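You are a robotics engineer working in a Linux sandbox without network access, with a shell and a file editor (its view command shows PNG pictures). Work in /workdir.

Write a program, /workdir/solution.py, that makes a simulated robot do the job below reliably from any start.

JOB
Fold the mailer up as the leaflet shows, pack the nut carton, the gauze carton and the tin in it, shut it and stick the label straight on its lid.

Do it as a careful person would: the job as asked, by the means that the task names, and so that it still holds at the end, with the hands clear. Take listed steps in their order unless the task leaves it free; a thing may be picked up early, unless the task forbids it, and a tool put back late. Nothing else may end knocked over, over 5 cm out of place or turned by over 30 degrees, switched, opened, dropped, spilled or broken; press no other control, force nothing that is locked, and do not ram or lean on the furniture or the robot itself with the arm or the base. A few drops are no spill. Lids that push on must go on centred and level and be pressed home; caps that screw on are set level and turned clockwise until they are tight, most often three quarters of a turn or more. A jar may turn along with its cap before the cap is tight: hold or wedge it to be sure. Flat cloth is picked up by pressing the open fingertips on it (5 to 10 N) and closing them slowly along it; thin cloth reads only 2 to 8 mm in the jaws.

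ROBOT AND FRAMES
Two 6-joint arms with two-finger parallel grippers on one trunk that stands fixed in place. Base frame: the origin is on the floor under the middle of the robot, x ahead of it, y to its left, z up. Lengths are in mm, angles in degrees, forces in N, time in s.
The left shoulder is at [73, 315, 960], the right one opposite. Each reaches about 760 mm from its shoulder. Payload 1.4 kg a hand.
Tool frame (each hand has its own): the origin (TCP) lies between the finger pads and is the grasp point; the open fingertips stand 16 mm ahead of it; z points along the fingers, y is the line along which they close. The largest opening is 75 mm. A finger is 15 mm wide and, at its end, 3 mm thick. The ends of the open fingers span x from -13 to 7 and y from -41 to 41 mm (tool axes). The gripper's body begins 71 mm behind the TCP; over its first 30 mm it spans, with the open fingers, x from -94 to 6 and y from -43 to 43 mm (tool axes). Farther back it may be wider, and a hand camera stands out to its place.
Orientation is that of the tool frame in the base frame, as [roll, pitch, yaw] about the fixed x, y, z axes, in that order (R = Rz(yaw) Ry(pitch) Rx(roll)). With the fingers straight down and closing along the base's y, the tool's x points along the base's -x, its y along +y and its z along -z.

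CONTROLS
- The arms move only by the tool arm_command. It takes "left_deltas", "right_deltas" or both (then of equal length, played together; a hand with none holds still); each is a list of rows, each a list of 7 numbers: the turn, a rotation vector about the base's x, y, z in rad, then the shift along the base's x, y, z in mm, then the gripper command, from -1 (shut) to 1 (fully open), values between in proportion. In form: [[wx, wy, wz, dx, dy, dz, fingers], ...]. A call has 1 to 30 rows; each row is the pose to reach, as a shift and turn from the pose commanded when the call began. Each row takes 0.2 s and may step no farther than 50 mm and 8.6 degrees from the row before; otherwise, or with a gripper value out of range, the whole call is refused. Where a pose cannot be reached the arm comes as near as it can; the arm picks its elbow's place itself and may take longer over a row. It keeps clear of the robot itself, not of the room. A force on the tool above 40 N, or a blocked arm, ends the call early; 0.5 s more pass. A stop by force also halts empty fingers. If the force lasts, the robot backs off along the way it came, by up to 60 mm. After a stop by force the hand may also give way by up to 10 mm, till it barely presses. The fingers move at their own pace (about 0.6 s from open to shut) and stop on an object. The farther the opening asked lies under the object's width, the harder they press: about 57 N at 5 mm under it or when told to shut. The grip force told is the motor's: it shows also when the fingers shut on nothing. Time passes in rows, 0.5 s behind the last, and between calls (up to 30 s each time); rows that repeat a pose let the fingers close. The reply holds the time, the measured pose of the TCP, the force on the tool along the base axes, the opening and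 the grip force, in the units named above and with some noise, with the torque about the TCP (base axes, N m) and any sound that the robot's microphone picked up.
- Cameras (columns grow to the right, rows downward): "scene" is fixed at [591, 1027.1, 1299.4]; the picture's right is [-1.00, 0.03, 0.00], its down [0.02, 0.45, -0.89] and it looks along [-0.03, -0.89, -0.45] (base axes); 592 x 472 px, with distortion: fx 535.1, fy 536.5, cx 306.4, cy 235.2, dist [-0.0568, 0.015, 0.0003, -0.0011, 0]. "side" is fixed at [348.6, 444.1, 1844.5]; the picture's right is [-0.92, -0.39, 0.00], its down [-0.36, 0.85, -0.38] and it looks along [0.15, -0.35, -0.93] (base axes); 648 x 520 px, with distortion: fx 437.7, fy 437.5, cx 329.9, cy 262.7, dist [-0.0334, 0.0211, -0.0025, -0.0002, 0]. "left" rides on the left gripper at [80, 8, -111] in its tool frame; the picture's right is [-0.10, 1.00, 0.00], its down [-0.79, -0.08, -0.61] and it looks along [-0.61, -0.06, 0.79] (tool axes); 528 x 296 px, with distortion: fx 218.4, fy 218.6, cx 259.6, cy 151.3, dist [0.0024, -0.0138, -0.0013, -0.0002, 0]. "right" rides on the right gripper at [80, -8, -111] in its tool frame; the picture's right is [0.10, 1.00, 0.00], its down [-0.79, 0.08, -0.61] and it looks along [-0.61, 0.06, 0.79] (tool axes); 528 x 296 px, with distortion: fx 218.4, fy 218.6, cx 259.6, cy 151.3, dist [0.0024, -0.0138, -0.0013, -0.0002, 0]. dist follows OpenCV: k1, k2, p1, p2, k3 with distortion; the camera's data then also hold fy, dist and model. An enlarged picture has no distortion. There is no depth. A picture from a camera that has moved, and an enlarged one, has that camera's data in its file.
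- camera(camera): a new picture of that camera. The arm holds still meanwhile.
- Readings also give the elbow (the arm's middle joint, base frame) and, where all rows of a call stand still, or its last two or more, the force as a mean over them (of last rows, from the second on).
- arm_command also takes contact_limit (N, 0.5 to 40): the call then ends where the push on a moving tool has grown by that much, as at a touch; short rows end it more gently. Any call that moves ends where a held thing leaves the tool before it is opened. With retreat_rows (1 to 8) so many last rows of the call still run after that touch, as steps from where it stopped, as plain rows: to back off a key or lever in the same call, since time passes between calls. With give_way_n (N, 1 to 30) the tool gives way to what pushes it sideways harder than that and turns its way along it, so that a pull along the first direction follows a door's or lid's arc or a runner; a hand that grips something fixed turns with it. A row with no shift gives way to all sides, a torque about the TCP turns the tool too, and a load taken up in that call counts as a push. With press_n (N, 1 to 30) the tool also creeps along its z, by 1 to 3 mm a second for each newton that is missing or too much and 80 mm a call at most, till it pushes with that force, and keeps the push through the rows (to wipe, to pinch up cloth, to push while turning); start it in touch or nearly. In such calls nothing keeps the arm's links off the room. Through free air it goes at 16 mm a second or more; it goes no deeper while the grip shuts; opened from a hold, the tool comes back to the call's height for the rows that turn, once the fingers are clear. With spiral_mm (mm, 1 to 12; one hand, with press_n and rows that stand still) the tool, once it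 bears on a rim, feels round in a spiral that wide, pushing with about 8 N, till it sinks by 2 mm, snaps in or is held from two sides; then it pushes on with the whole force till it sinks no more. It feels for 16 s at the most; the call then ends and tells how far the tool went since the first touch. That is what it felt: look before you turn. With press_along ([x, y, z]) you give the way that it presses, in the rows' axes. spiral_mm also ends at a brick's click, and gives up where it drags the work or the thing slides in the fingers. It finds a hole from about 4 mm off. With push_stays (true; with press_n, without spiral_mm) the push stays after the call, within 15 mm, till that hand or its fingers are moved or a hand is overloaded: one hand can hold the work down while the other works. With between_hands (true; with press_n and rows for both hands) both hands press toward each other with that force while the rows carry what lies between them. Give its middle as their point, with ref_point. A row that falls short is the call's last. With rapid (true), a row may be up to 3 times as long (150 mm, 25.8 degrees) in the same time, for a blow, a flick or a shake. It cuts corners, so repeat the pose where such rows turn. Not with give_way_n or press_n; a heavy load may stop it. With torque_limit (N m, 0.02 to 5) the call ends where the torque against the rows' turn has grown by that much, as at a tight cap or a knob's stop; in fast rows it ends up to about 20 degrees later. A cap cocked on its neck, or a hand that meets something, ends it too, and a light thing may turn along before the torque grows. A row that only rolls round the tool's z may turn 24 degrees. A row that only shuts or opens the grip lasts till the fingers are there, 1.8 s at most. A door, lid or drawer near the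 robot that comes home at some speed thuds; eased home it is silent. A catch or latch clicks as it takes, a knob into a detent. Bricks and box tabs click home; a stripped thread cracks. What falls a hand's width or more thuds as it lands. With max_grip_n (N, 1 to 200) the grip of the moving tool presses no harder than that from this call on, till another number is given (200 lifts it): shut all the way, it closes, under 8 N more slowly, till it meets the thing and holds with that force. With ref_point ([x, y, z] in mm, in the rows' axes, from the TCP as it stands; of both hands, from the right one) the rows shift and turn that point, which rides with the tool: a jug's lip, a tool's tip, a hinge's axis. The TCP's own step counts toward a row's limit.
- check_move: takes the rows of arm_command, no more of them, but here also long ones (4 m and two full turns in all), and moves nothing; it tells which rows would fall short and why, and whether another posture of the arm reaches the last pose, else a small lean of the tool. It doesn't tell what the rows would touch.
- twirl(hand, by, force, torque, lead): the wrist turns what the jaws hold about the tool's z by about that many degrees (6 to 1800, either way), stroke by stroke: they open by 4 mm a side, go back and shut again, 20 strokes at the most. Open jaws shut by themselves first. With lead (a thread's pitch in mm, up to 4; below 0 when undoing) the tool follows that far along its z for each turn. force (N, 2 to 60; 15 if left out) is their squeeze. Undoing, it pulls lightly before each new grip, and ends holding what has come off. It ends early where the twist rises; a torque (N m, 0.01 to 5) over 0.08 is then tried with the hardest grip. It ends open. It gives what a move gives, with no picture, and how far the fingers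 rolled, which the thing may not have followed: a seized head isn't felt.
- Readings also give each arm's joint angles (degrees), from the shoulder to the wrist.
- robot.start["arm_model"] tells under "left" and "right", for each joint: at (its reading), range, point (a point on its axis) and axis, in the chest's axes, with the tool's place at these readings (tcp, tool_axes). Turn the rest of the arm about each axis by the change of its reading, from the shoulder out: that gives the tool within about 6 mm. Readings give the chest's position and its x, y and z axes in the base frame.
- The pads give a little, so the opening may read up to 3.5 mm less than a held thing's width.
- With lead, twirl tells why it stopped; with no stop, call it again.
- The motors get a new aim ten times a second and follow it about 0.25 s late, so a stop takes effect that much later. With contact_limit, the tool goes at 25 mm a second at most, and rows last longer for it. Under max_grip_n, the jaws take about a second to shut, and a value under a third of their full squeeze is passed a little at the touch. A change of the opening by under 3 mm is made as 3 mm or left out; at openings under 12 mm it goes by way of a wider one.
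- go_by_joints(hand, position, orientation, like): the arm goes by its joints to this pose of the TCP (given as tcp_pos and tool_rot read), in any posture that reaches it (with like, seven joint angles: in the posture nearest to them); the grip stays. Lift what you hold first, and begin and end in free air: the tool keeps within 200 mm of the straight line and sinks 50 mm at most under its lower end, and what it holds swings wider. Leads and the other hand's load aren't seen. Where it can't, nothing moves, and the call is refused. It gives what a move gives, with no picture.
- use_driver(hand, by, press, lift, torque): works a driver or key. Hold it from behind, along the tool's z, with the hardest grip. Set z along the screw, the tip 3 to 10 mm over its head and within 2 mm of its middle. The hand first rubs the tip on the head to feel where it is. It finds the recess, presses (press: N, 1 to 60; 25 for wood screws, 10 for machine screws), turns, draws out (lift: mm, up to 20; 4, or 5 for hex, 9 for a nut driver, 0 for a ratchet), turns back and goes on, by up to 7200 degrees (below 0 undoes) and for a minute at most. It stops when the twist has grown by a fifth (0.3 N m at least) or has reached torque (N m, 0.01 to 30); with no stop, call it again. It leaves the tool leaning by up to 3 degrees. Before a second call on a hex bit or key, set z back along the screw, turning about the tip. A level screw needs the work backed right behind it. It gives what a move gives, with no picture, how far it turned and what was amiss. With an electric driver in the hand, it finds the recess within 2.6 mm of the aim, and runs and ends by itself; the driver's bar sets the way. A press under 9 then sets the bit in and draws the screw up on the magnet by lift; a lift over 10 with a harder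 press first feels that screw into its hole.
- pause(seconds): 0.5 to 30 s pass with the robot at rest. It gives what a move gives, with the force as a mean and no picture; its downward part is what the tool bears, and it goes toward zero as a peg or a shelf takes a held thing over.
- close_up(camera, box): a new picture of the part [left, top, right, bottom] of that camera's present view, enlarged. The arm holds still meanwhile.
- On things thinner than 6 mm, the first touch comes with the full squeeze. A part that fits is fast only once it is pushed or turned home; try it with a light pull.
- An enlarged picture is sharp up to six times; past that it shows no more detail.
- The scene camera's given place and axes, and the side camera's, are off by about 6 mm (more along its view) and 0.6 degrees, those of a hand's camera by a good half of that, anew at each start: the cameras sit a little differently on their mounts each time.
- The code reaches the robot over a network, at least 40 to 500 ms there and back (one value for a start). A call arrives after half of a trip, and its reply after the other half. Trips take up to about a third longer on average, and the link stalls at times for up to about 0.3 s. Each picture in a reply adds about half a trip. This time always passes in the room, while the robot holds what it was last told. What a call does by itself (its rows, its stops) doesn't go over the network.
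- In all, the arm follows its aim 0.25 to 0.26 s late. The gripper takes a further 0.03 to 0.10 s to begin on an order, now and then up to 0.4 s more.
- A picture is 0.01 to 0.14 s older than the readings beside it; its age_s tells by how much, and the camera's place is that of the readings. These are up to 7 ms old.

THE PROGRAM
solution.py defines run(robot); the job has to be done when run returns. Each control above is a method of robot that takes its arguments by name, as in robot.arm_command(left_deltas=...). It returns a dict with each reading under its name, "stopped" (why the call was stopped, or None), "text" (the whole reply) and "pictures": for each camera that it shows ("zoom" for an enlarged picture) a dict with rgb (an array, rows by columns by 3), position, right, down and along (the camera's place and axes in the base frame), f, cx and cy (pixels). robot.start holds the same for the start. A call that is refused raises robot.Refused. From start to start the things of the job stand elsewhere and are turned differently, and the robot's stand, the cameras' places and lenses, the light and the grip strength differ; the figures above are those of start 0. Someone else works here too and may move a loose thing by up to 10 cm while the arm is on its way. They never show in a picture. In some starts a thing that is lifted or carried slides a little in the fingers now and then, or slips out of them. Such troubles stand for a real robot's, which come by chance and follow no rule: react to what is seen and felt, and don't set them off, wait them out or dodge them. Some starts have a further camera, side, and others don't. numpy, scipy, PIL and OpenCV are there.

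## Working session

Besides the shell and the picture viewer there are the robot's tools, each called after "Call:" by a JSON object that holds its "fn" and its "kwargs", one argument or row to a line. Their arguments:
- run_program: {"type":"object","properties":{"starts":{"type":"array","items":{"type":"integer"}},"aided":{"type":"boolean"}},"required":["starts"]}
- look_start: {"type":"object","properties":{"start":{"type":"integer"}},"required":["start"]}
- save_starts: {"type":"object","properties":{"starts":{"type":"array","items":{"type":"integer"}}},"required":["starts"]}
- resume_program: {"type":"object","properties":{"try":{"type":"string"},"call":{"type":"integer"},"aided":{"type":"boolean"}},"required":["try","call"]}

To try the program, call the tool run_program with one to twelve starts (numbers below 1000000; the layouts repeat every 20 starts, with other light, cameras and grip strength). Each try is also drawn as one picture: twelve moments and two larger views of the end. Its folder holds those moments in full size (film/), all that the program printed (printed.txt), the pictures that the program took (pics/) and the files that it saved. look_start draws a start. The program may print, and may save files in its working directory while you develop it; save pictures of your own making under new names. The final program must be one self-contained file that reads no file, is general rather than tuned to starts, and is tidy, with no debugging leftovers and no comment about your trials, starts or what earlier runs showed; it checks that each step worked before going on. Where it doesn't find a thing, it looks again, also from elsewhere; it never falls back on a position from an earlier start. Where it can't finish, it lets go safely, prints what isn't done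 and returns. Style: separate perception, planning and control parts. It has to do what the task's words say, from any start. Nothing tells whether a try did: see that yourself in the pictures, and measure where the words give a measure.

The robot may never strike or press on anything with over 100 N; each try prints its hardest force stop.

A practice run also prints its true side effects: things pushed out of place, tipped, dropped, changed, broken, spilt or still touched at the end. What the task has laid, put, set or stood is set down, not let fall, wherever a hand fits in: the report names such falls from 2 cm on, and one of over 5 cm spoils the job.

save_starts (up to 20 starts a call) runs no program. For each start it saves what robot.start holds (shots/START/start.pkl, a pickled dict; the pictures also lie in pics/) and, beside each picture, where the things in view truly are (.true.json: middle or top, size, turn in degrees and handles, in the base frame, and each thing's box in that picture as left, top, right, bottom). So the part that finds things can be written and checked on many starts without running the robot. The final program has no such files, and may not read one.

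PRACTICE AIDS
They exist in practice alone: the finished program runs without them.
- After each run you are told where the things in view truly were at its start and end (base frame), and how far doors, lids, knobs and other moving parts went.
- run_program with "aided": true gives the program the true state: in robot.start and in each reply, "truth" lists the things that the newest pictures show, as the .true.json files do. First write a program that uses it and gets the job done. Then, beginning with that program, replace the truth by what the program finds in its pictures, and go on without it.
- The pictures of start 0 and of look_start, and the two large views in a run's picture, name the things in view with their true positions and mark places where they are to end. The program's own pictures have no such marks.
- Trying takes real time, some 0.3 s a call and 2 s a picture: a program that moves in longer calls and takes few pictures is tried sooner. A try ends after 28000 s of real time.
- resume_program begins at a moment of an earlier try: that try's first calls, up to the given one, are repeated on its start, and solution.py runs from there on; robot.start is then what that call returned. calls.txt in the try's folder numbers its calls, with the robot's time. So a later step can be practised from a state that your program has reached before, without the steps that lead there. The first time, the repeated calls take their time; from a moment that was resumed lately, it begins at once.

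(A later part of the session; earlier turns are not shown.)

View /tmp/top.jpg

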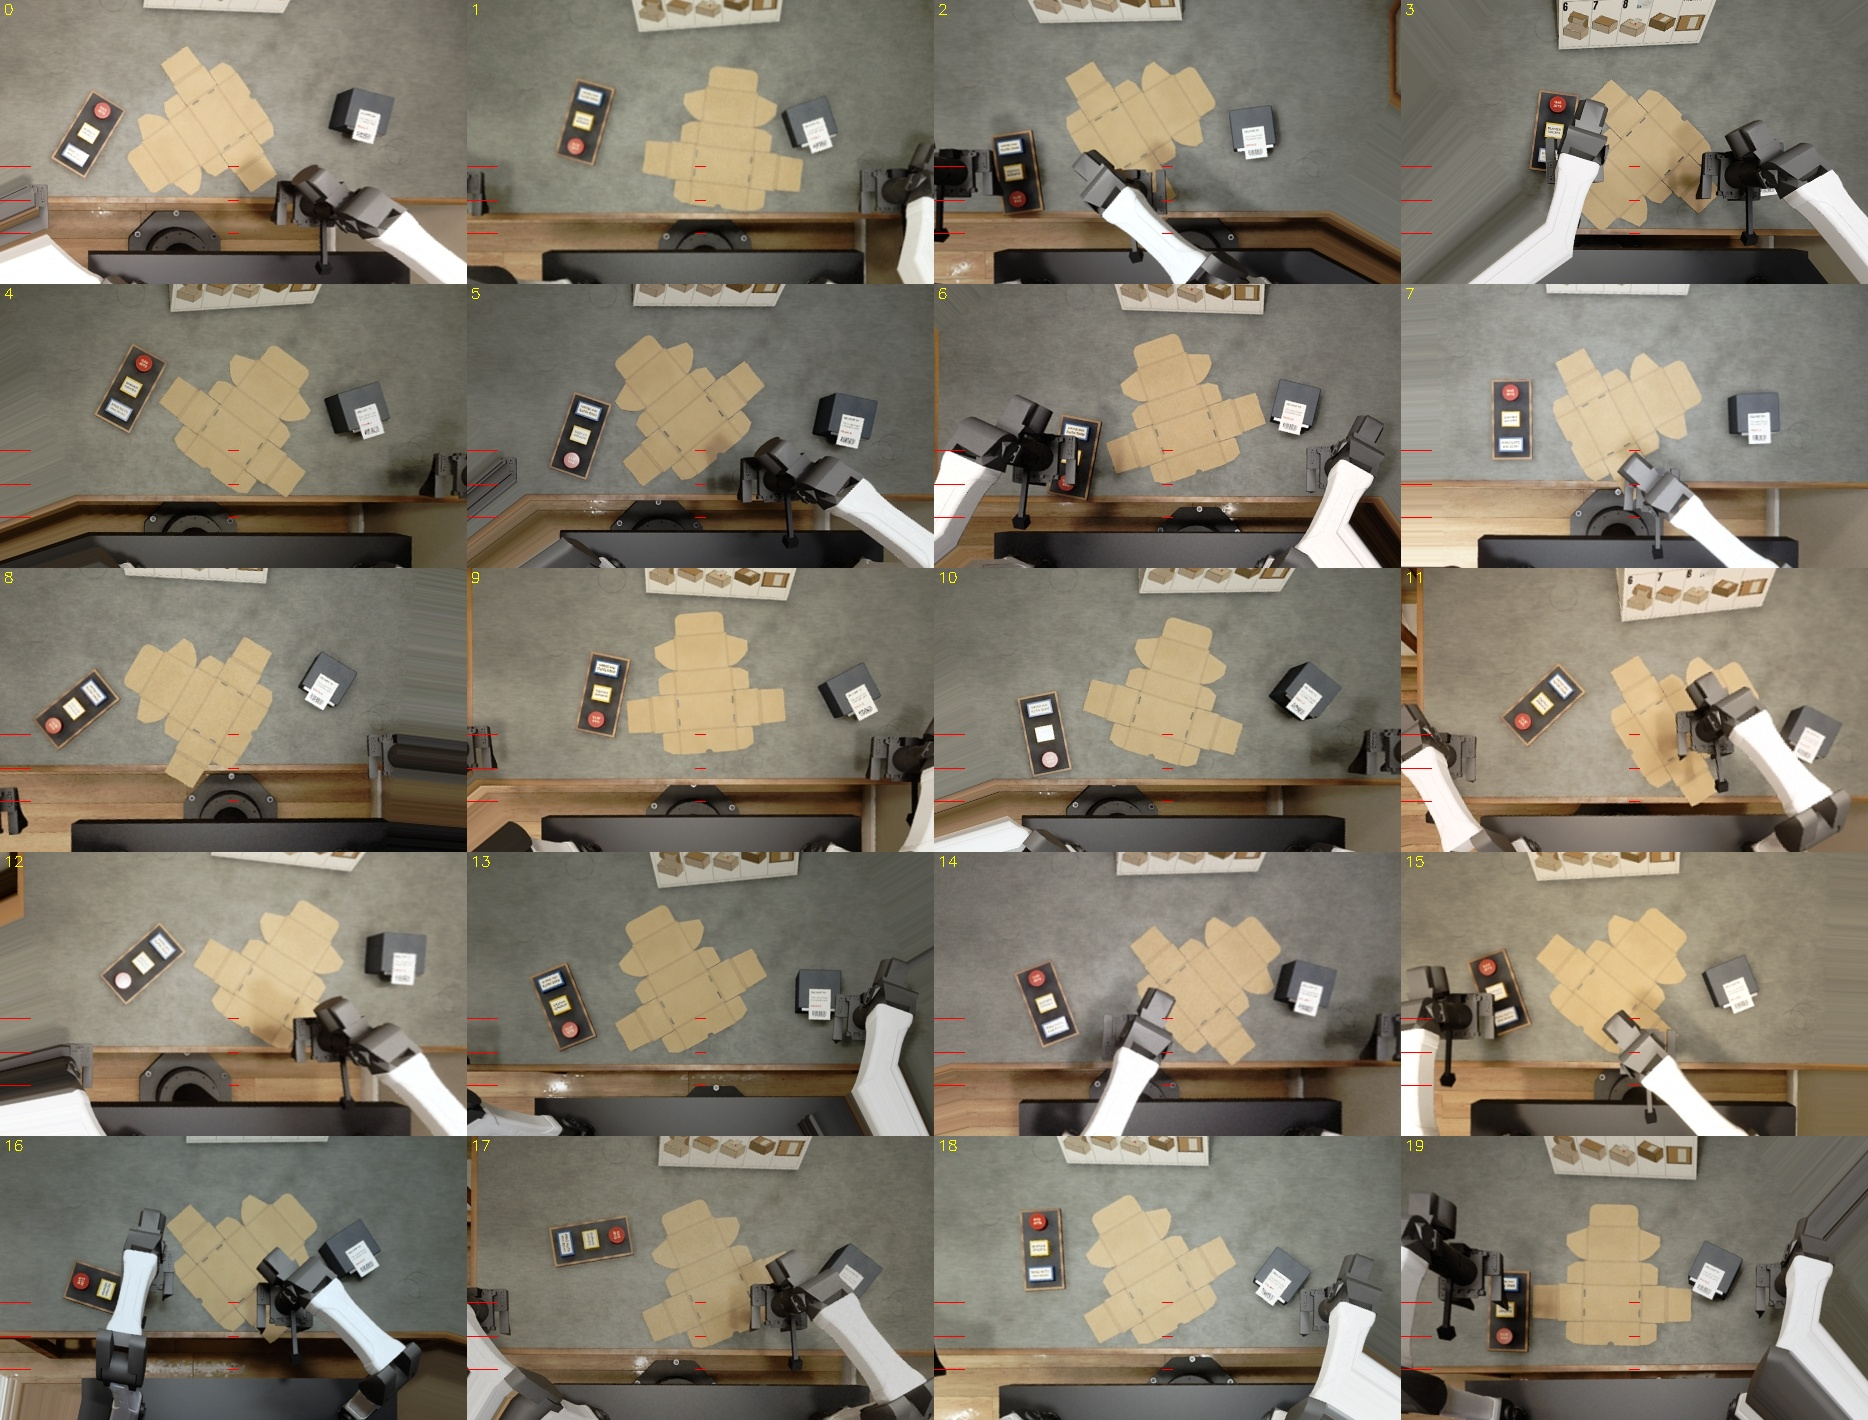

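```bash
cd /workdir && cat > /tmp/e.py <<'E'
def resync(w,r):
    m=r.truth['mailer'];w.x[[0,1,5]]=m['centre'][0]+OFF[0],m['centre'][1]+OFF[1],m['yaw']
def run(robot):
    global OFF
    w,r=restore(robot,CK)
    OFF=w.x[:2]-np.array(r.truth['mailer']['centre'][:2]) if 'mailer' in r.truth else w.x[:2]-(404,-60)
    Rr=aim((-.6,0,-1),(1,0,0)); G=w.ground[:3,:3]
    r.move({'right':[Goal(at(w,(40,45,130),Rr),70),at(w,(40,45,12),Rr)]})
    r.move({'right':[at(w,(40,45,1),Rr)]*3+[Goal(at(w,(40,45,3),Rr),70,(0,0,-6))]},speed=2);r.say('press')
    T=flat_frame(345,-10,-90)@inverse(w.ground)@r.goal['right']
    r.move({'right':[Goal(T,70,(0,0,-6))]},speed=6,turn=2);r.say('drag')
    r.move({'right':[frame(p=(0,0,20))@T]},speed=6);resync(w,r);r.say('up');print(r.truth['mailer'])
    G=w.ground[:3,:3]
    r.move({'right':[Goal(at(w,(70,55,20),Rr),50),at(w,(70,55,12),Rr)]})
    r.move({'right':[at(w,(70,55,1),Rr)]*3+[Goal(at(w,(70,55,3),Rr),50,(0,0,-12))]},speed=2)
    Rl=aim((0.3,1,-1),(-1,0,0));gap=0;tip=vec(1.5,0,16);X=-30
    def where(): return apply(inverse(w.ground)@r.tool('left'),tip)
    def say(t): print(t,where(),(G.T@r.force('left')).round(),{abbr(k):v for k,v in r.fresh.items() if v},r.truth['mailer']['tilt'],r.truth['mailer']['yaw'],r.truth['mailer']['centre'])
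    def P(a,L,off=0):
        c,s=np.cos(np.radians(a)),np.sin(np.radians(a));return at(w,(X,-54-L*c-off*s,L*s-off*c),Rl,tip)
    r.move({'left':[Goal(at(w,(X,-135,100),Rl,tip),gap),at(w,(X,-135,10),Rl,tip)]})
    r.move({'left':[at(w,(X,-133,-10),Rl,tip),at(w,(X,-117,-10),Rl,tip)]},speed=3);say('down')
    r.snap(tag='under',at=(0,-100,0))
    for a in (5,15,25):
        r.move({'left':[P(a,63,8)]},speed=3);say(a)
    r.move({'left':[P(35,63,5)]},speed=3);say(35)
    r.snap(tag='35')
    r.move({'left':[P(30,76),P(25,90)]},speed=5);say('rel');last=3
    tip=TIP;Rl=aim((.2,0.5,-1),(-1,0,0));r.move({'left':[Goal(P(25,90),0)]},dwell=3)
    for top in (60,90,110,130,150,170,170):
        r.move({'left':[P(a,90) for a in np.linspace(90 if top>60 else 20,last,6)]},speed=20)
        r.move({'left':[P(last,66,6)]+[P(a,55,3.5) for a in np.linspace(max(last,35),top,8)]},speed=5,dwell=3);say(top)
        if top in (90,170): r.snap(tag=str(top))
        r.move({'left':[P(top-25,60,3.5),P(top-45,95,3.5)]},speed=8,dwell=3);a=r.fresh['front']
        r.reply=robot.pause(seconds=10);r.note(r.reply);print('   back to',a,r.fresh['front']);last=max(3,r.fresh['front']-25)
    r.snap();r.snap('left');r.snap('right');r.snap('side')
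    r.reply=robot.pause(seconds=30);r.note(r.reply);say('wait')
E
./mk.sh 008 cal < /tmp/e.py
```

```text
resume 008_start1 call ['61', '103.4'] 103.4
```

Call:
{"fn": "resume_program", "kwargs": {
  "try": "008_start1",
  "call": 61,
  "aided": true
}}

```text
start 1: the program ran to its end; ended at 344 s after 57 calls; force stops 0; side effects: parcel is still touched; parcel back is still touched; picture: runs/015_start1/film.png
truly, at the start (base frame, mm): mailer middle [404.0, -60.0, 741.0], turned -97.0 degrees; nut carton middle [609.0, 330.0, 758.0], turned 74.0 degrees; mailer inside top [408.0, -60.0, 743.0], turned -97.0 degrees; gauze carton middle [537.0, 351.0, 758.0], turned 74.0 degrees; tin middle [462.0, 372.0, 758.0], turned 74.0 degrees; label middle [484.0, -322.0, 815.0], turned -72.0 degrees; mailer right inner wall middle [379.0, -259.0, 741.0], turned to 0.0 degrees (shut 90.0, open 0.0); mailer right wall top middle [384.0, -222.0, 741.0], turned to 0.0 degrees (shut 90.0, open 0.0); label feeder middle [522.0, -309.0, 777.0], turned -72.0 degrees; mailer right outer wall middle [388.0, -183.0, 741.0], turned to -0.0 degrees (shut 90.0, open 0.0); mailer right front ear middle [303.0, -157.0, 741.0], turned to -0.0 degrees (shut 90.0, open 0.0); mailer right back ear middle [478.0, -179.0, 741.0], turned to 0.0 degrees (shut 90.0, open 0.0); order parts board middle [537.0, 351.0, 745.0], turned 74.0 degrees; mailer right lid wing middle [567.0, -184.0, 741.0], turned to 0.0 degrees (shut 90.0, open 0.0); mailer front wall middle [315.0, -49.0, 741.0], turned to 0.0 degrees (shut 90.0, open 0.0)
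truly, at the end (base frame, mm): mailer middle [369.0, -21.0, 742.0], turned -100.0 degrees; nut carton middle [609.0, 330.0, 758.0], turned 74.0 degrees; mailer inside top [372.0, -21.0, 743.0], turned -100.0 degrees; gauze carton middle [537.0, 351.0, 758.0], turned 74.0 degrees; tin middle [462.0, 372.0, 758.0], turned 74.0 degrees; label middle [484.0, -322.0, 815.0], turned -72.0 degrees; mailer right back ear middle [436.0, -143.0, 742.0], turned to 0.0 degrees (shut 90.0, open 0.0); mailer right outer wall middle [347.0, -143.0, 741.0], turned to 0.0 degrees (shut 90.0, open 0.0); mailer back wall middle [457.0, -36.0, 741.0], turned to -0.0 degrees (shut 90.0, open 0.0); mailer right wall top middle [340.0, -181.0, 742.0], turned to -0.0 degrees (shut 90.0, open 0.0); mailer right lid wing middle [525.0, -153.0, 742.0], turned to 0.0 degrees (shut 90.0, open 0.0); mailer right inner wall middle [334.0, -219.0, 742.0], turned to -0.0 degrees (shut 90.0, open 0.0); mailer right front ear middle [263.0, -113.0, 742.0], turned to -0.0 degrees (shut 90.0, open 0.0); mailer lid middle [543.0, -51.0, 741.0], turned to 0.0 degrees (shut 90.0, open 0.0); mailer front wall middle [281.0, -5.0, 742.0], turned to 0.0 degrees (shut 90.0, open 0.0); mailer left back ear middle [474.0, 72.0, 742.0], turned to 0.0 degrees (shut 90.0, open 0.0)
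truly, parts that move: mailer right inner wall turns from 90 (shut) to 0 (open) degrees: 0 at the start, 0 to 0 on the way, -0 at the end; mailer right wall top turns from 90 (shut) to 0 (open) degrees: 0 at the start, 0 to 0 on the way, -0 at the end; mailer right outer wall turns from 90 (shut) to 0 (open) degrees: -0 at the start, -0 to -0 on the way, 0 at the end; mailer right front ear turns from 90 (shut) to 0 (open) degrees: -0 at the start, -0 to -0 on the way, -0 at the end; mailer right back ear turns from 90 (shut) to 0 (open) degrees: 0 at the start, 0 to 0 on the way, 0 at the end; mailer right lid wing turns from 90 (shut) to 0 (open) degrees: 0 at the start, 0 to 0 on the way, 0 at the end; mailer front wall turns from 90 (shut) to 0 (open) degrees: 0 at the start, 0 to 0 on the way, 0 at the end; mailer left inner wall turns from 90 (shut) to 0 (open) degrees: 0 at the start, 0 to 0 on the way, 0 at the end
0.0, 743.0]}
   ! left hand out of reach, approached as far as the arm can: row 21 (row 21: the arm would meet the robot's body; short by 22.0 mm and 1.0 degrees)
   ! left hand out of reach, approached as far as the arm can: row 2 (row 2: the arm would meet the robot's body; short by 5.0 mm and 0.0 degrees)
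down [ -29.2 -134.6   91.3] [-2.  0.  2.] {} 0 -100.0 [369.0, -21.0, 742.0]
   ! left hand out of reach, approached as far as the arm can: row 1 (row 1: the arm would meet the robot's body; short by 14.0 mm and 2.0 degrees)
5 [ -28.3 -134.2   91.4] [-1.  2.  2.] {} 0 -100.0 [369.0, -21.0, 742.0]
   ! left hand out of reach, approached as far as the arm can: row 1 (row 1: the arm would meet the robot's body; short by 10.0 mm and 1.0 degrees)
15 [ -28.3 -134.2   91.4] [-1.  1.  2.] {} 0 -100.0 [369.0, -21.0, 742.0]
   ! left hand out of reach, approached as far as the arm can: row 1 (row 1: the arm would meet the robot's body; short by 10.0 mm and 1.0 degrees)
25 [ -28.3 -134.2   91.4] [-1.  1.  2.] {} 0 -100.0 [369.0, -21.0, 742.0]
   ! left hand out of reach, approached as far as the arm can: row 1 (row 1: the arm would meet the robot's body; short by 10.0 mm and 1.0 degrees)
35 [ -28.8 -134.4   91.1] [-1.  1.  2.] {} 0 -100.0 [369.0, -21.0, 742.0]
   ! left hand out of reach, approached as far as the arm can: row 1 (row 1: the arm would meet the robot's body; short by 25.0 mm and 3.0 degrees)
rel [ -29.  -133.4   91.1] [-2. -1.  2.] {} 0 -100.0 [369.0, -21.0, 742.0]
   ! left hand out of reach, approached as far as the arm can: row 1 (row 1: the arm would meet the robot's body; short by 14.0 mm and 7.0 degrees)
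   ! left hand out of reach, approached as far as the arm can: row 1 (row 1: the arm would meet the robot's body; short by 25.0 mm and 3.0 degrees)
60 [-18.1 -68.1 141. ] [ 0. -1. -3.] {} 0 -100.0 [369.0, -21.0, 742.0]
   back to 0.0 0.0
90 [-21.1 -45.7 146. ] [-2. -2. -0.] {} 0 -100.0 [369.0, -21.0, 742.0]
   back to 0.0 0.0
110 [-25.  -29.4 140.2] [-2. -3. -0.] {} 0 -100.0 [369.0, -21.0, 742.0]
   back to 0.0 0.0
130 [-21.1  -8.6 133. ] [-2. -3.  1.] {} 0 -100.0 [369.0, -21.0, 742.0]
   back to 0.0 0.0
150 [-22.2   4.5 120.2] [-2. -3.  1.] {} 0 -100.0 [369.0, -21.0, 742.0]
   back to 0.0 0.0
170 [-20.7  12.2 103.7] [-2. -3.  1.] {} 0 -100.0 [369.0, -21.0, 742.0]
   back to 0.0 0.0
170 [-20.7  11.5 104. ] [-1. -3.  1.] {} 0 -100.0 [369.0, -21.0, 742.0]
   back to 0.0 0.0
wait [-16.9  14.3 175.8] [ 0. -1. -3.] {} 0 -100.0 [369.0, -21.0, 742.0]
```

```bash
cd /workdir && head -5 runs/015_start1/printed.txt
```

```text
press l[-444.9 -136.3 143.2] e[-2.9 -0.9 0.8] F[2. -3. -1.] r[40.9 44. 4.6] e[-0.9 1. -1.6] F[-1. 3. 4.] M[-1. -4. 1.] 0 0
drag l[-444.9 -136.3 143.2] e[-2.9 -0.9 0.8] F[2. -3. -1.] r[-0.3 -4.6 6.3] e[-8.9 -14.6 -3.3] F[1. 4. 6.] M[-35. -42. 1.] -3 0
up l[-405.6 -116.1 143.2] e[-2.8 -1. 0.8] F[2. -3. -1.] r[23.9 23.6 23.9] e[0.2 -2. -0.9] F[-0. 0. -2.] M[-1. -4. 2.] 0 0
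{'name': 'mailer', 'centre': [369.0, -21.0, 742.0], 'size': [176.0, 108.0, 3.0], 'yaw': -100.0, 'tilt': 0, 'foot_top_z': [740.0, 743.0]}
   ! left hand out of reach, approached as far as the arm can: row 21 (row 21: the arm would meet the robot's body; short by 22.0 mm and 1.0 degrees)
```

View /workdir/runs/015_start1/film.png

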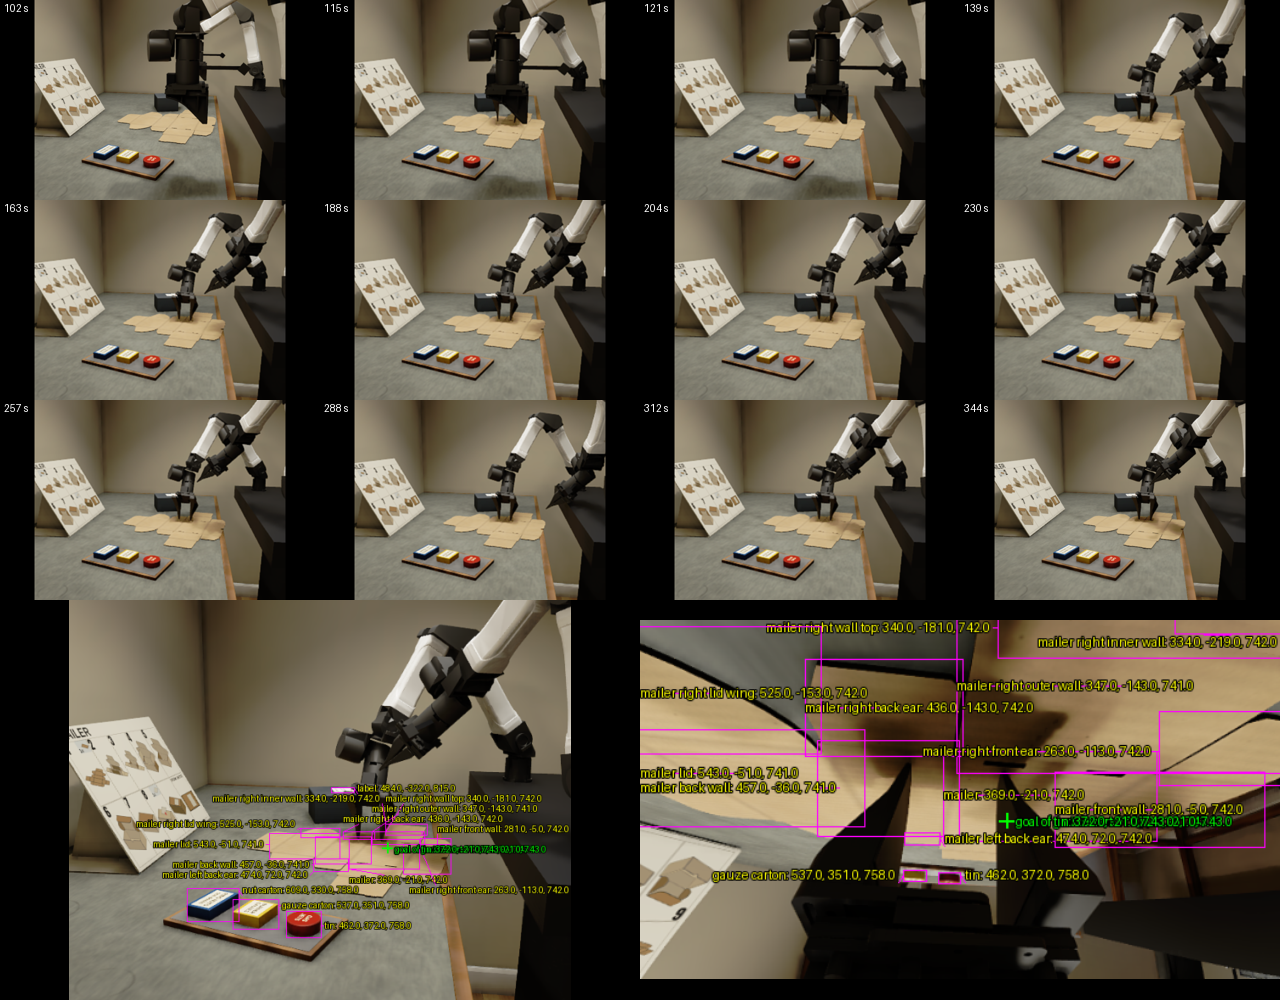

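```bash
cd /workdir
cat > /tmp/e.py <<'E'
def run(robot):
    w,r=restore(robot,CK)
    Rr=aim((-.6,0,-1),(1,0,0)); G=w.ground[:3,:3]
    r.move({'right':[Goal(at(w,(70,-50,130),Rr),70),at(w,(70,-50,12),Rr)]})
    r.move({'right':[at(w,(70,-50,1),Rr)]*3+[Goal(at(w,(70,-50,3),Rr),70,(0,0,-12))]},speed=2)
    Rl=aim((.25,0,-1),(0,-1,0));gap=30;tip=vec(1.5,-gap/2*np.sign(Rl[0,1]),16);Y=-88;X0=85;L0=48.6;key='front_earL'
    def where(): return apply(inverse(w.ground)@r.tool('left'),tip)
    def say(t): print(t,where(),(G.T@r.force('left')).round(),{abbr(k):v for k,v in r.fresh.items() if v},r.truth['mailer']['tilt'],r.truth['mailer']['yaw'])
    def P(a,L,off=0):
        c,s=np.cos(np.radians(a)),np.sin(np.radians(a));return at(w,(-X0-L*c-off*s,Y,L*s-off*c),Rl,tip)
    for F,v in ((3,1),(4,1),(2,1)):
        r.move({'left':[Goal(at(w,(-143,Y,60),Rl,tip),gap),at(w,(-141,Y,10),Rl,tip)]})
        r.move({'left':[at(w,(-138,Y,-1),Rl,tip)]},speed=2);say('down')
        r.move({'left':[Goal(at(w,(-133.6,Y,-1),Rl,tip),gap,G@(F,0,-1))]},speed=1,dwell=3);say('push')
        for a in (3,6,10,15,22,30):
            c,s=np.cos(np.radians(a)),np.sin(np.radians(a))
            if a==10: gap=70;tip=vec(1.5,-gap/2*np.sign(Rl[0,1]),16)
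            r.move({'left':[Goal(P(a,L0),gap,G@(F*c,0,-F*s))]},speed=v);say(a)
        if r.fresh[key]>12: break
        gap=30;tip=vec(1.5,-gap/2*np.sign(Rl[0,1]),16)
    else: return
    r.snap(tag='35',at=(-100,-80,20),w=100)
    r.move({'left':[P(30,60),P(25,70)]},speed=5);say('rel');last=2
    tip=TIP;Rl=aim((.7,0,-1),(0,-1,0));r.move({'left':[Goal(P(25,70),0)]},dwell=3)
    for top in (45,60,90,110,130,150,170,170):
        r.move({'left':[P(a,70) for a in np.linspace(90 if top>45 else 20,last,6)]},speed=20)
        r.move({'left':[P(last,44,2)]+[P(a,38,3.5) for a in np.linspace(max(last,35),top,8)]},speed=5,dwell=3);say(top)
        if top in (90,170): r.snap(tag=str(top),at=(-100,-80,20),w=100)
        r.move({'left':[P(top-25,42,3.5),P(top-35,75,3.5)]},speed=8,dwell=3);a=r.fresh[key]
        r.reply=robot.pause(seconds=10);r.note(r.reply);print('   back to',a,r.fresh[key]);last=max(2,r.fresh[key]-35)
        if last>20: Rl=aim((.2,0,-1),(0,-1,0))
    r.reply=robot.pause(seconds=30);r.note(r.reply);say('wait')
E
./mk.sh 008 cal < /tmp/e.py
```

```text
resume 008_start1 call ['61', '103.4'] 103.4
```

Call:
{"fn": "resume_program", "kwargs": {
  "try": "008_start1",
  "call": 61,
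  "aided": true
}}

```text
start 1: the program ran to its end; ended at 177 s after 29 calls; force stops 0; side effects: parcel is still touched; parcel front is still touched; picture: runs/016_start1/film.png
truly, at the start (base frame, mm): mailer middle [404.0, -60.0, 741.0], turned -97.0 degrees; nut carton middle [609.0, 330.0, 758.0], turned 74.0 degrees; mailer inside top [408.0, -60.0, 743.0], turned -97.0 degrees; gauze carton middle [537.0, 351.0, 758.0], turned 74.0 degrees; tin middle [462.0, 372.0, 758.0], turned 74.0 degrees; label middle [484.0, -322.0, 815.0], turned -72.0 degrees; mailer right inner wall middle [379.0, -259.0, 741.0], turned to 0.0 degrees (shut 90.0, open 0.0); mailer right wall top middle [384.0, -222.0, 741.0], turned to 0.0 degrees (shut 90.0, open 0.0); label feeder middle [522.0, -309.0, 777.0], turned -72.0 degrees; mailer right outer wall middle [388.0, -183.0, 741.0], turned to -0.0 degrees (shut 90.0, open 0.0); mailer right front ear middle [303.0, -157.0, 741.0], turned to -0.0 degrees (shut 90.0, open 0.0); mailer right back ear middle [478.0, -179.0, 741.0], turned to 0.0 degrees (shut 90.0, open 0.0); order parts board middle [537.0, 351.0, 745.0], turned 74.0 degrees; mailer right lid wing middle [567.0, -184.0, 741.0], turned to 0.0 degrees (shut 90.0, open 0.0); mailer front wall middle [315.0, -49.0, 741.0], turned to 0.0 degrees (shut 90.0, open 0.0)
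truly, at the end (base frame, mm): mailer middle [403.0, -60.0, 742.0], turned -97.0 degrees; nut carton middle [609.0, 330.0, 758.0], turned 74.0 degrees; mailer inside top [407.0, -60.0, 743.0], turned -97.0 degrees; gauze carton middle [537.0, 351.0, 758.0], turned 74.0 degrees; tin middle [462.0, 372.0, 758.0], turned 74.0 degrees; label middle [484.0, -322.0, 815.0], turned -72.0 degrees; mailer left front ear middle [329.0, 59.0, 742.0], turned to 0.7 degrees (shut 90.0, open 0.0); mailer right front ear middle [303.0, -157.0, 742.0], turned to 0.0 degrees (shut 90.0, open 0.0); mailer right outer wall middle [389.0, -183.0, 741.0], turned to 0.0 degrees (shut 90.0, open 0.0); mailer front wall middle [315.0, -49.0, 742.0], turned to -0.0 degrees (shut 90.0, open 0.0); mailer right wall top middle [384.0, -221.0, 742.0], turned to -0.0 degrees (shut 90.0, open 0.0); mailer left outer wall middle [418.0, 63.0, 742.0], turned to -0.0 degrees (shut 90.0, open 0.0); mailer left wall top middle [423.0, 102.0, 742.0], turned to -0.0 degrees (shut 90.0, open 0.0); mailer right inner wall middle [379.0, -259.0, 742.0], turned to -0.0 degrees (shut 90.0, open 0.0); mailer right back ear middle [478.0, -178.0, 742.0], turned to 0.0 degrees (shut 90.0, open 0.0); mailer left inner wall middle [427.0, 140.0, 742.0], turned to -0.0 degrees (shut 90.0, open 0.0)
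truly, parts that move: mailer right inner wall turns from 90 (shut) to 0 (open) degrees: 0 at the start, 0 to 0 on the way, -0 at the end; mailer right wall top turns from 90 (shut) to 0 (open) degrees: 0 at the start, 0 to 0 on the way, -0 at the end; mailer right outer wall turns from 90 (shut) to 0 (open) degrees: -0 at the start, -0 to -0 on the way, 0 at the end; mailer right front ear turns from 90 (shut) to 0 (open) degrees: -0 at the start, -0 to -0 on the way, 0 at the end; mailer right back ear turns from 90 (shut) to 0 (open) degrees: 0 at the start, 0 to 0 on the way, 0 at the end; mailer right lid wing turns from 90 (shut) to 0 (open) degrees: 0 at the start, 0 to 0 on the way, 0 at the end; mailer front wall turns from 90 (shut) to 0 (open) degrees: 0 at the start, 0 to 0 on the way, -0 at the end; mailer left inner wall turns from 90 (shut) to 0 (open) degrees: 0 at the start, 0 to 0 on the way, -0 at the end
down [-138.4  -85.8    1. ] [-3. -3.  3.] {} 0 -97.0
push [-132.2  -84.8    0.9] [-5. -3.  4.] {} 0 -97.0
3 [-132.1  -84.4    1.4] [-2.  4. -2.] {'feL': 0.5} 0 -97.0
6 [-131.9  -84.6    3.6] [-2.  5. -3.] {'feL': 3.0} 0 -97.0
10 [-121.2  -81.2   10.9] [-1. -1. -2.] {'feL': 1.0} 0 -97.0
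15 [-121.2  -81.6   13.5] [ 1. -0. -2.] {'feL': 1.0} 0 -97.0
22 [-119.1  -83.    18.4] [-2.  0. -3.] {'feL': 1.0} 0 -97.0
30 [-116.8  -84.3   23.7] [-1.  1. -2.] {'feL': 1.0} 0 -97.0
down [-139.2  -85.1    0.7] [-3. -4.  2.] {'feL': 1.0} 0 -97.0
push [-132.   -84.3    1.1] [-6. -3.  4.] {'feL': 0.9} 0 -97.0
3 [-132.1  -84.6    1.4] [-3.  4. -3.] {'feL': 1.5} 0 -97.0
6 [-132.1  -84.9    3.6] [-4.  0. -2.] {'feL': 4.3} 0 -97.0
10 [-113.9  -80.2   13.7] [-1. -1. -2.] {'feL': 0.8} 0 -97.0
15 [-115.7  -81.8   13.8] [-0.  1. -2.] {'feL': 0.8} 0 -97.0
22 [-113.6  -82.6   17.8] [-1. -1. -2.] {'feL': 0.8} 0 -97.0
30 [-112.2  -83.3   23.5] [-0. -1. -2.] {'feL': 0.8} 0 -97.0
down [-138.3  -85.6    1. ] [-1. -2.  4.] {'feL': 0.8} 0 -97.0
push [-132.9  -85.3    0.8] [-5. -4.  4.] {'feL': 0.8} 0 -97.0
3 [-132.4  -85.1    1.6] [-1.  5. -3.] {'feL': 1.7} 0 -97.0
6 [-133.   -85.5    3.4] [ 0.  4. -2.] {'feL': 4.0} 0 -97.0
10 [-123.6  -83.3   10.6] [-0. -0. -2.] {'feL': 0.7} 0 -97.0
15 [-124.1  -83.4   13.3] [-1. -0. -3.] {'feL': 0.7} 0 -97.0
22 [-121.5  -85.1   18.4] [ 0. -1. -3.] {'feL': 0.7} 0 -97.0
30 [-120.   -85.1   23.9] [-1. -0. -2.] {'feL': 0.7} 0 -97.0
```

```bash
cd /workdir && sed -i 's/gap=30/gap=70/g' /tmp/e.py && ./mk.sh 008 cal < /tmp/e.py
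```

```text
resume 008_start1 call ['61', '103.4'] 103.4
```

Call:
{"fn": "resume_program", "kwargs": {
  "try": "008_start1",
  "call": 61,
  "aided": true
}}

```text
start 1: the program ran to its end; ended at 383 s after 71 calls; force stops 0; side effects: parcel is still touched; parcel front is still touched; picture: runs/017_start1/film.png
truly, at the start (base frame, mm): mailer middle [404.0, -60.0, 741.0], turned -97.0 degrees; nut carton middle [609.0, 330.0, 758.0], turned 74.0 degrees; mailer inside top [408.0, -60.0, 743.0], turned -97.0 degrees; gauze carton middle [537.0, 351.0, 758.0], turned 74.0 degrees; tin middle [462.0, 372.0, 758.0], turned 74.0 degrees; label middle [484.0, -322.0, 815.0], turned -72.0 degrees; mailer right inner wall middle [379.0, -259.0, 741.0], turned to 0.0 degrees (shut 90.0, open 0.0); mailer right wall top middle [384.0, -222.0, 741.0], turned to 0.0 degrees (shut 90.0, open 0.0); label feeder middle [522.0, -309.0, 777.0], turned -72.0 degrees; mailer right outer wall middle [388.0, -183.0, 741.0], turned to -0.0 degrees (shut 90.0, open 0.0); mailer right front ear middle [303.0, -157.0, 741.0], turned to -0.0 degrees (shut 90.0, open 0.0); mailer right back ear middle [478.0, -179.0, 741.0], turned to 0.0 degrees (shut 90.0, open 0.0); order parts board middle [537.0, 351.0, 745.0], turned 74.0 degrees; mailer right lid wing middle [567.0, -184.0, 741.0], turned to 0.0 degrees (shut 90.0, open 0.0); mailer front wall middle [315.0, -49.0, 741.0], turned to 0.0 degrees (shut 90.0, open 0.0)
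truly, at the end (base frame, mm): mailer middle [402.0, -60.0, 742.0], turned -97.0 degrees; nut carton middle [609.0, 330.0, 758.0], turned 74.0 degrees; mailer inside top [406.0, -61.0, 743.0], turned -97.0 degrees; gauze carton middle [537.0, 351.0, 758.0], turned 74.0 degrees; tin middle [462.0, 372.0, 758.0], turned 74.0 degrees; label middle [484.0, -322.0, 815.0], turned -72.0 degrees; mailer right front ear middle [302.0, -159.0, 742.0], turned to 0.9 degrees (shut 90.0, open 0.0); mailer left front ear middle [324.0, 31.0, 765.0], turned to 96.9 degrees (shut 90.0, open 0.0); mailer right outer wall middle [388.0, -184.0, 742.0], turned to 0.3 degrees (shut 90.0, open 0.0); mailer front wall middle [313.0, -50.0, 742.0], turned to -0.0 degrees (shut 90.0, open 0.0); mailer right wall top middle [383.0, -222.0, 742.0], turned to 0.0 degrees (shut 90.0, open 0.0); mailer right inner wall middle [379.0, -260.0, 742.0], turned to 0.0 degrees (shut 90.0, open 0.0); mailer left outer wall middle [416.0, 63.0, 742.0], turned to 0.1 degrees (shut 90.0, open 0.0); mailer right back ear middle [477.0, -179.0, 742.0], turned to 0.8 degrees (shut 90.0, open 0.0); mailer back wall middle [491.0, -71.0, 742.0], turned to -0.0 degrees (shut 90.0, open 0.0); mailer left wall top middle [421.0, 101.0, 742.0], turned to -0.1 degrees (shut 90.0, open 0.0)
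truly, parts that move: mailer right inner wall turns from 90 (shut) to 0 (open) degrees: 0 at the start, 0 to 0 on the way, 0 at the end; mailer right wall top turns from 90 (shut) to 0 (open) degrees: 0 at the start, 0 to 0 on the way, 0 at the end; mailer right outer wall turns from 90 (shut) to 0 (open) degrees: -0 at the start, -0 to 0.5 on the way, 0.3 at the end; mailer right front ear turns from 90 (shut) to 0 (open) degrees: -0 at the start, -0 to 0.9 on the way, 0.9 at the end; mailer right back ear turns from 90 (shut) to 0 (open) degrees: 0 at the start, 0 to 0.8 on the way, 0.8 at the end; mailer right lid wing turns from 90 (shut) to 0 (open) degrees: 0 at the start, 0 to 0 on the way, 0 at the end; mailer front wall turns from 90 (shut) to 0 (open) degrees: 0 at the start, 0 to 0 on the way, -0 at the end; mailer left inner wall turns from 90 (shut) to 0 (open) degrees: 0 at the start, -0.1 to 0 on the way, -0.1 at the end
4   23.5] [-1.  1. -2.] {} 0 -97.0
down [-138.1  -86.4    0.7] [-3. -4.  2.] {} 0 -97.0
push [-132.   -86.7    1.1] [-6. -3.  5.] {} 0 -97.0
3 [-131.9  -86.8    1.1] [-2.  4. -2.] {'feL': 0.5} 0 -97.0
6 [-131.9  -86.6    3. ] [-2.  3. -2.] {'feL': 2.7} 0 -97.0
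10 [-131.9  -87.1    6.1] [-4.  0. -4.] {'feL': 6.3} 0 -97.0
15 [-131.4  -86.7    9.5] [-5.  0. -3.] {'feL': 10.1} 0 -97.0
22 [-130.5  -86.8   13.8] [-4. -0. -3.] {'feL': 14.9} 0 -97.0
30 [-112.9  -87.4   23.8] [-1.  1. -2.] {'feL': 2.5} 0 -97.0
down [-137.6  -87.2    0.6] [-4. -4.  2.] {'feL': 2.5} 0 -97.0
push [-135.2  -87.4    0.9] [-5. -3.  5.] {'feL': 2.5} 0 -97.0
3 [-132.7  -88.7    1.6] [-1.  4. -2.] {'feL': 3.5} 0 -97.0
6 [-132.3  -88.7    3. ] [-1.  4. -2.] {'feL': 4.7} 0 -97.0
10 [-132.1  -89.     6.1] [-2. -1. -2.] {'feL': 8.6} 0 -97.0
15 [-131.6  -88.9    9.2] [-2. -0. -2.] {'feL': 12.1} 0 -97.0
22 [-130.7  -89.    14.1] [-3.  0. -3.] {'feL': 17.3, 'feR': 0.2, 'oR': 0.1, 'beR': 0.1} 0 -97.0
30 [-129.1  -89.    19.2] [-3.  0. -3.] {'feL': 22.6, 'feR': 0.3, 'oR': 0.3, 'beR': 0.3} 0 -97.0
rel [-147.2  -88.5   28.4] [ 2.  2. -1.] {'feL': 5.7, 'feR': 0.9, 'oR': 0.5, 'oL': 0.2, 'tL': -0.1, 'iL': -0.1, 'beR': 0.8} 0 -97.0
45 [-128.2  -86.3   18. ] [-4. -0. -2.] {'feL': 25.2, 'feR': 0.9, 'oR': 0.5, 'oL': 0.1, 'tL': -0.1, 'iL': -0.1, 'beR': 0.8} 0 -97.0
   back to 10.1 10.1
60 [-116.1  -89.6   27.8] [-4. -0. -1.] {'feL': 45.6, 'feR': 0.9, 'oR': 0.4, 'oL': 0.1, 'tL': -0.1, 'iL': -0.1, 'beR': 0.8} 0 -97.0
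   back to 20.6 20.6
90 [-93.8 -87.8  35.7] [-2. -1. -2.] {'feL': 75.6, 'feR': 0.9, 'oR': 0.4, 'oL': 0.1, 'tL': -0.1, 'iL': -0.1, 'beR': 0.8} 0 -97.0
   back to 37.8 37.8
110 [-79.5 -86.9  34.3] [-3. -3.  2.] {'feL': 99.4, 'feR': 0.9, 'oR': 0.4, 'oL': 0.1, 'tL': -0.1, 'beR': 0.8, 'iL': -0.1} 0 -97.0
   back to 50.5 50.5
130 [-67.5 -88.1  29.1] [-3. -3.  2.] {'feL': 122.1, 'feR': 0.9, 'oR': 0.4, 'oL': 0.1, 'tL': -0.1, 'beR': 0.8, 'iL': -0.1} 0 -97.0
   back to 63.0 63.0
150 [-58.5 -86.5  22.2] [-4. -3.  2.] {'feL': 143.1, 'feR': 0.9, 'oR': 0.4, 'oL': 0.1, 'tL': -0.1, 'beR': 0.8} 0 -97.0
   back to 77.1 77.1
170 [-51.1 -87.1  10.4] [-3. -3.  2.] {'feL': 167.1, 'feR': 0.9, 'oR': 0.4, 'oL': 0.1, 'tL': -0.1, 'beR': 0.8} 0 -97.0
   back to 92.0 92.0
170 [-51.  -87.3  10.1] [-3. -4.  2.] {'feL': 167.5, 'feR': 0.9, 'oR': 0.3, 'oL': 0.1, 'tL': -0.1, 'beR': 0.8} 0 -97.0
   back to 96.9 96.9
wait [-35.4 -87.7  54.2] [-1. -0. -2.] {'feR': 0.9, 'feL': 96.9, 'oR': 0.3, 'oL': 0.1, 'beR': 0.8, 'tL': -0.1} 0 -97.0
```

```bash
cd /workdir
python3 - <<'E'
s=open('/tmp/e.py').read()
s=s.replace("for top in (45,60,90,110,130,150,170,170):","r.checkpoint('ear')\n    for top,hold in ((45,0),(100,0),(100,0),(100,0),(100,0),(100,5),(100,10),(100,30),(100,60),(100,120),(100,0),(170,0),(170,30),(170,60)):")
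s=s.replace(";say(top)\n",";pk=r.fresh[key]\n        for k in range(0,hold,30): robot.pause(seconds=min(30,hold-k))\n")
s=s.replace("        if top in (90,170): r.snap(tag=str(top),at=(-100,-80,20),w=100)\n","")
s=s.replace("r.reply=robot.pause(seconds=10);r.note(r.reply);print('   back to',a,r.fresh[key])","print(pk,'hold',hold,'back to',a)")
open('/tmp/e.py','w').write(s)
E
./mk.sh 008 cal < /tmp/e.py
```

```text
resume 008_start1 call ['61', '103.4'] 103.4
```

Call:
{"fn": "resume_program", "kwargs": {
  "try": "008_start1",
  "call": 61,
  "aided": true
}}

```text
start 1: the program ran to its end; ended at 165 s after 29 calls; force stops 0; side effects: parcel is still touched; parcel front is still touched; picture: runs/018_start1/film.png
truly, at the start (base frame, mm): mailer middle [404.0, -60.0, 741.0], turned -97.0 degrees; nut carton middle [609.0, 330.0, 758.0], turned 74.0 degrees; mailer inside top [408.0, -60.0, 743.0], turned -97.0 degrees; gauze carton middle [537.0, 351.0, 758.0], turned 74.0 degrees; tin middle [462.0, 372.0, 758.0], turned 74.0 degrees; label middle [484.0, -322.0, 815.0], turned -72.0 degrees; mailer right inner wall middle [379.0, -259.0, 741.0], turned to 0.0 degrees (shut 90.0, open 0.0); mailer right wall top middle [384.0, -222.0, 741.0], turned to 0.0 degrees (shut 90.0, open 0.0); label feeder middle [522.0, -309.0, 777.0], turned -72.0 degrees; mailer right outer wall middle [388.0, -183.0, 741.0], turned to -0.0 degrees (shut 90.0, open 0.0); mailer right front ear middle [303.0, -157.0, 741.0], turned to -0.0 degrees (shut 90.0, open 0.0); mailer right back ear middle [478.0, -179.0, 741.0], turned to 0.0 degrees (shut 90.0, open 0.0); order parts board middle [537.0, 351.0, 745.0], turned 74.0 degrees; mailer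 right lid wing middle [567.0, -184.0, 741.0], turned to 0.0 degrees (shut 90.0, open 0.0); mailer front wall middle [315.0, -49.0, 741.0], turned to 0.0 degrees (shut 90.0, open 0.0)
truly, at the end (base frame, mm): mailer middle [403.0, -60.0, 742.0], turned -97.0 degrees; nut carton middle [609.0, 330.0, 758.0], turned 74.0 degrees; mailer inside top [407.0, -60.0, 743.0], turned -97.0 degrees; gauze carton middle [537.0, 351.0, 758.0], turned 74.0 degrees; tin middle [462.0, 372.0, 758.0], turned 74.0 degrees; label middle [484.0, -322.0, 815.0], turned -72.0 degrees; mailer left front ear middle [328.0, 59.0, 742.0], turned to 0.1 degrees (shut 90.0, open 0.0); mailer right front ear middle [303.0, -157.0, 742.0], turned to 0.0 degrees (shut 90.0, open 0.0); mailer right outer wall middle [389.0, -183.0, 742.0], turned to 0.0 degrees (shut 90.0, open 0.0); mailer front wall middle [315.0, -49.0, 742.0], turned to -0.0 degrees (shut 90.0, open 0.0); mailer left outer wall middle [418.0, 63.0, 742.0], turned to -0.0 degrees (shut 90.0, open 0.0); mailer right wall top middle [384.0, -221.0, 742.0], turned to -0.0 degrees (shut 90.0, open 0.0); mailer left wall top middle [422.0, 102.0, 742.0], turned to -0.0 degrees (shut 90.0, open 0.0); mailer right inner wall middle [379.0, -259.0, 742.0], turned to -0.0 degrees (shut 90.0, open 0.0); mailer left inner wall middle [427.0, 140.0, 742.0], turned to -0.0 degrees (shut 90.0, open 0.0); mailer right back ear middle [478.0, -178.0, 742.0], turned to 0.0 degrees (shut 90.0, open 0.0)
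truly, parts that move: mailer right inner wall turns from 90 (shut) to 0 (open) degrees: 0 at the start, 0 to 0 on the way, -0 at the end; mailer right wall top turns from 90 (shut) to 0 (open) degrees: 0 at the start, 0 to 0 on the way, -0 at the end; mailer right outer wall turns from 90 (shut) to 0 (open) degrees: -0 at the start, -0 to -0 on the way, 0 at the end; mailer right front ear turns from 90 (shut) to 0 (open) degrees: -0 at the start, -0 to -0 on the way, 0 at the end; mailer right back ear turns from 90 (shut) to 0 (open) degrees: 0 at the start, 0 to 0 on the way, 0 at the end; mailer right lid wing turns from 90 (shut) to 0 (open) degrees: 0 at the start, 0 to 0 on the way, 0 at the end; mailer front wall turns from 90 (shut) to 0 (open) degrees: 0 at the start, 0 to 0 on the way, -0 at the end; mailer left inner wall turns from 90 (shut) to 0 (open) degrees: 0 at the start, 0 to 0 on the way, -0 at the end
down [-140.5  -89.1    0.8] [-1.  0.  4.] {} 0 -97.0
push [-132.9  -87.8    0.8] [-6. -4.  4.] {} 0 -97.0
3 [-132.6  -87.6    2.3] [-2.  3. -2.] {'feL': 1.6} 0 -97.0
6 [-132.6  -87.8    3.1] [-2.  4. -2.] {'feL': 2.7} 0 -97.0
10 [-132.1  -87.7    7.3] [-2.  0. -2.] {'feL': 7.4} 0 -97.0
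15 [-131.8  -87.8   10.5] [-2.  0. -3.] {'feL': 11.1} 0 -97.0
22 [-118.2  -86.9   18.5] [-1. -0. -2.] {} 0 -97.0
30 [-116.2  -85.    23.3] [ 0.  0. -2.] {} 0 -97.0
down [-139.1  -87.1    0.7] [-2. -3.  4.] {} 0 -97.0
push [-132.3  -86.7    1. ] [-6. -3.  4.] {} 0 -97.0
3 [-132.   -86.8    1.5] [-2.  4. -2.] {'feL': 0.8} 0 -97.0
6 [-131.8  -87.     4.1] [-4. -1. -2.] {'feL': 3.9} 0 -97.0
10 [-131.7  -87.1    7.8] [-4.  1. -2.] {'feL': 8.0} 0 -97.0
15 [-131.2  -87.2    9.5] [-4.  0. -2.] {'feL': 10.0} 0 -97.0
22 [-118.4  -85.9   19.1] [-0. -0. -1.] {} 0 -97.0
30 [-114.8  -82.    23.5] [-0. -1. -2.] {} 0 -97.0
down [-137.8  -85.4    0.8] [-2. -3.  3.] {} 0 -97.0
push [-136.7  -85.6    0.9] [-5. -4.  5.] {} 0 -97.0
3 [-132.8  -87.6    1.2] [-0.  4. -3.] {'feL': 0.6} 0 -97.0
6 [-132.8  -88.1    3.5] [-1. -0. -2.] {'feL': 3.3} 0 -97.0
10 [-132.3  -87.9    6.6] [-1.  0. -3.] {'feL': 6.7} 0 -97.0
15 [-127.9  -85.8   12.7] [-1.  0. -3.] {'feL': 0.1} 0 -97.0
22 [-124.4  -82.7   18.9] [ 0. -2. -3.] {'feL': 0.1} 0 -97.0
30 [-122.4  -84.2   22.9] [-1.  0. -2.] {'feL': 0.1} 0 -97.0
```

```bash
cd /workdir
cat > /tmp/e2.py <<'E'
def run(robot):
    w,r=restore(robot,CK)
    def chk(paths):
        rows={h+'_deltas':[np.r_[rotvec_of(P[:3,:3]@r.aimed[h][:3,:3].T),P[:3,3]-r.aimed[h][:3,3],-1].tolist() for P in p] for h,p in paths.items()}
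        return robot.check_move(**rows)
    def T(p,R): return frame(R,vec(*p)-R@TIP)
    r.move({h:[Goal(r.goal[h],0)] for h in HANDS},dwell=4)
    R=aim((0,0,-1),(0,1,0))
    a=chk({'left':[T((330,50,850),R),T((330,50,760),R),T((100,50,760),R)]});print({k:v for k,v in a.items() if k!='truth'})
    for nm,R in (('camL',aim((0,0,-1),(0,1,0))),('camBack',aim((0,0,-1),(-1,0,0))),('t30',aim((.577,0,-1),(0,1,0))),('t45',aim((1,0,-1),(0,1,0)))):
        for y,z in ((50,700),(50,740),(50,790),(50,840),(50,880),(50,920),(150,740)):
            print(nm,y,z,chk({'left':[T((400,y,880),R),T((400,y,z),R),T((100,y,z),R)]})['text'][:150])
    for d in (0,.5,1):
      for cam in (0,1):
        Rl,Rr=aim((0.2,-d,-1),(-1+cam,cam,0)),aim((0.2,d,-1),(-1+cam,-cam,0))
        ys=[200]+list(range(120,-20,-5))
        print('hands',d,cam,chk({'left':[T((380,y,760),Rl) for y in ys],'right':[T((380,-y,760),Rr) for y in ys]})['text'][:230])
    h='left'
    def off():
        e=[]
        for d in (1,-1,1,-1):
            r.move({h:[frame(rot((1,1,1),8*d)@aim((0,0,-1),(-1,0,0)),vec(350,350,880)+20*d)]},dwell=2);e.append(r.goal[h][:3,3]-r.tool(h)[:3,3])
        print('off',np.mean(e,0),e)
    off()
    r.aimed[h]=frame(p=(10,-10,10))@r.aimed[h];off()
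    P=r.aimed[h];r.reply=robot.go_by_joints(hand=h,position=P[:3,3].tolist(),orientation=Rotation.from_matrix(P[:3,:3]).as_euler('xyz',degrees=True).tolist());print(r.reply['text'][:300],P[:3,3]);off()
E
./mk.sh 008 cal < /tmp/e2.py
```

```text
resume 008_start1 call ['61', '103.4'] 103.4
```

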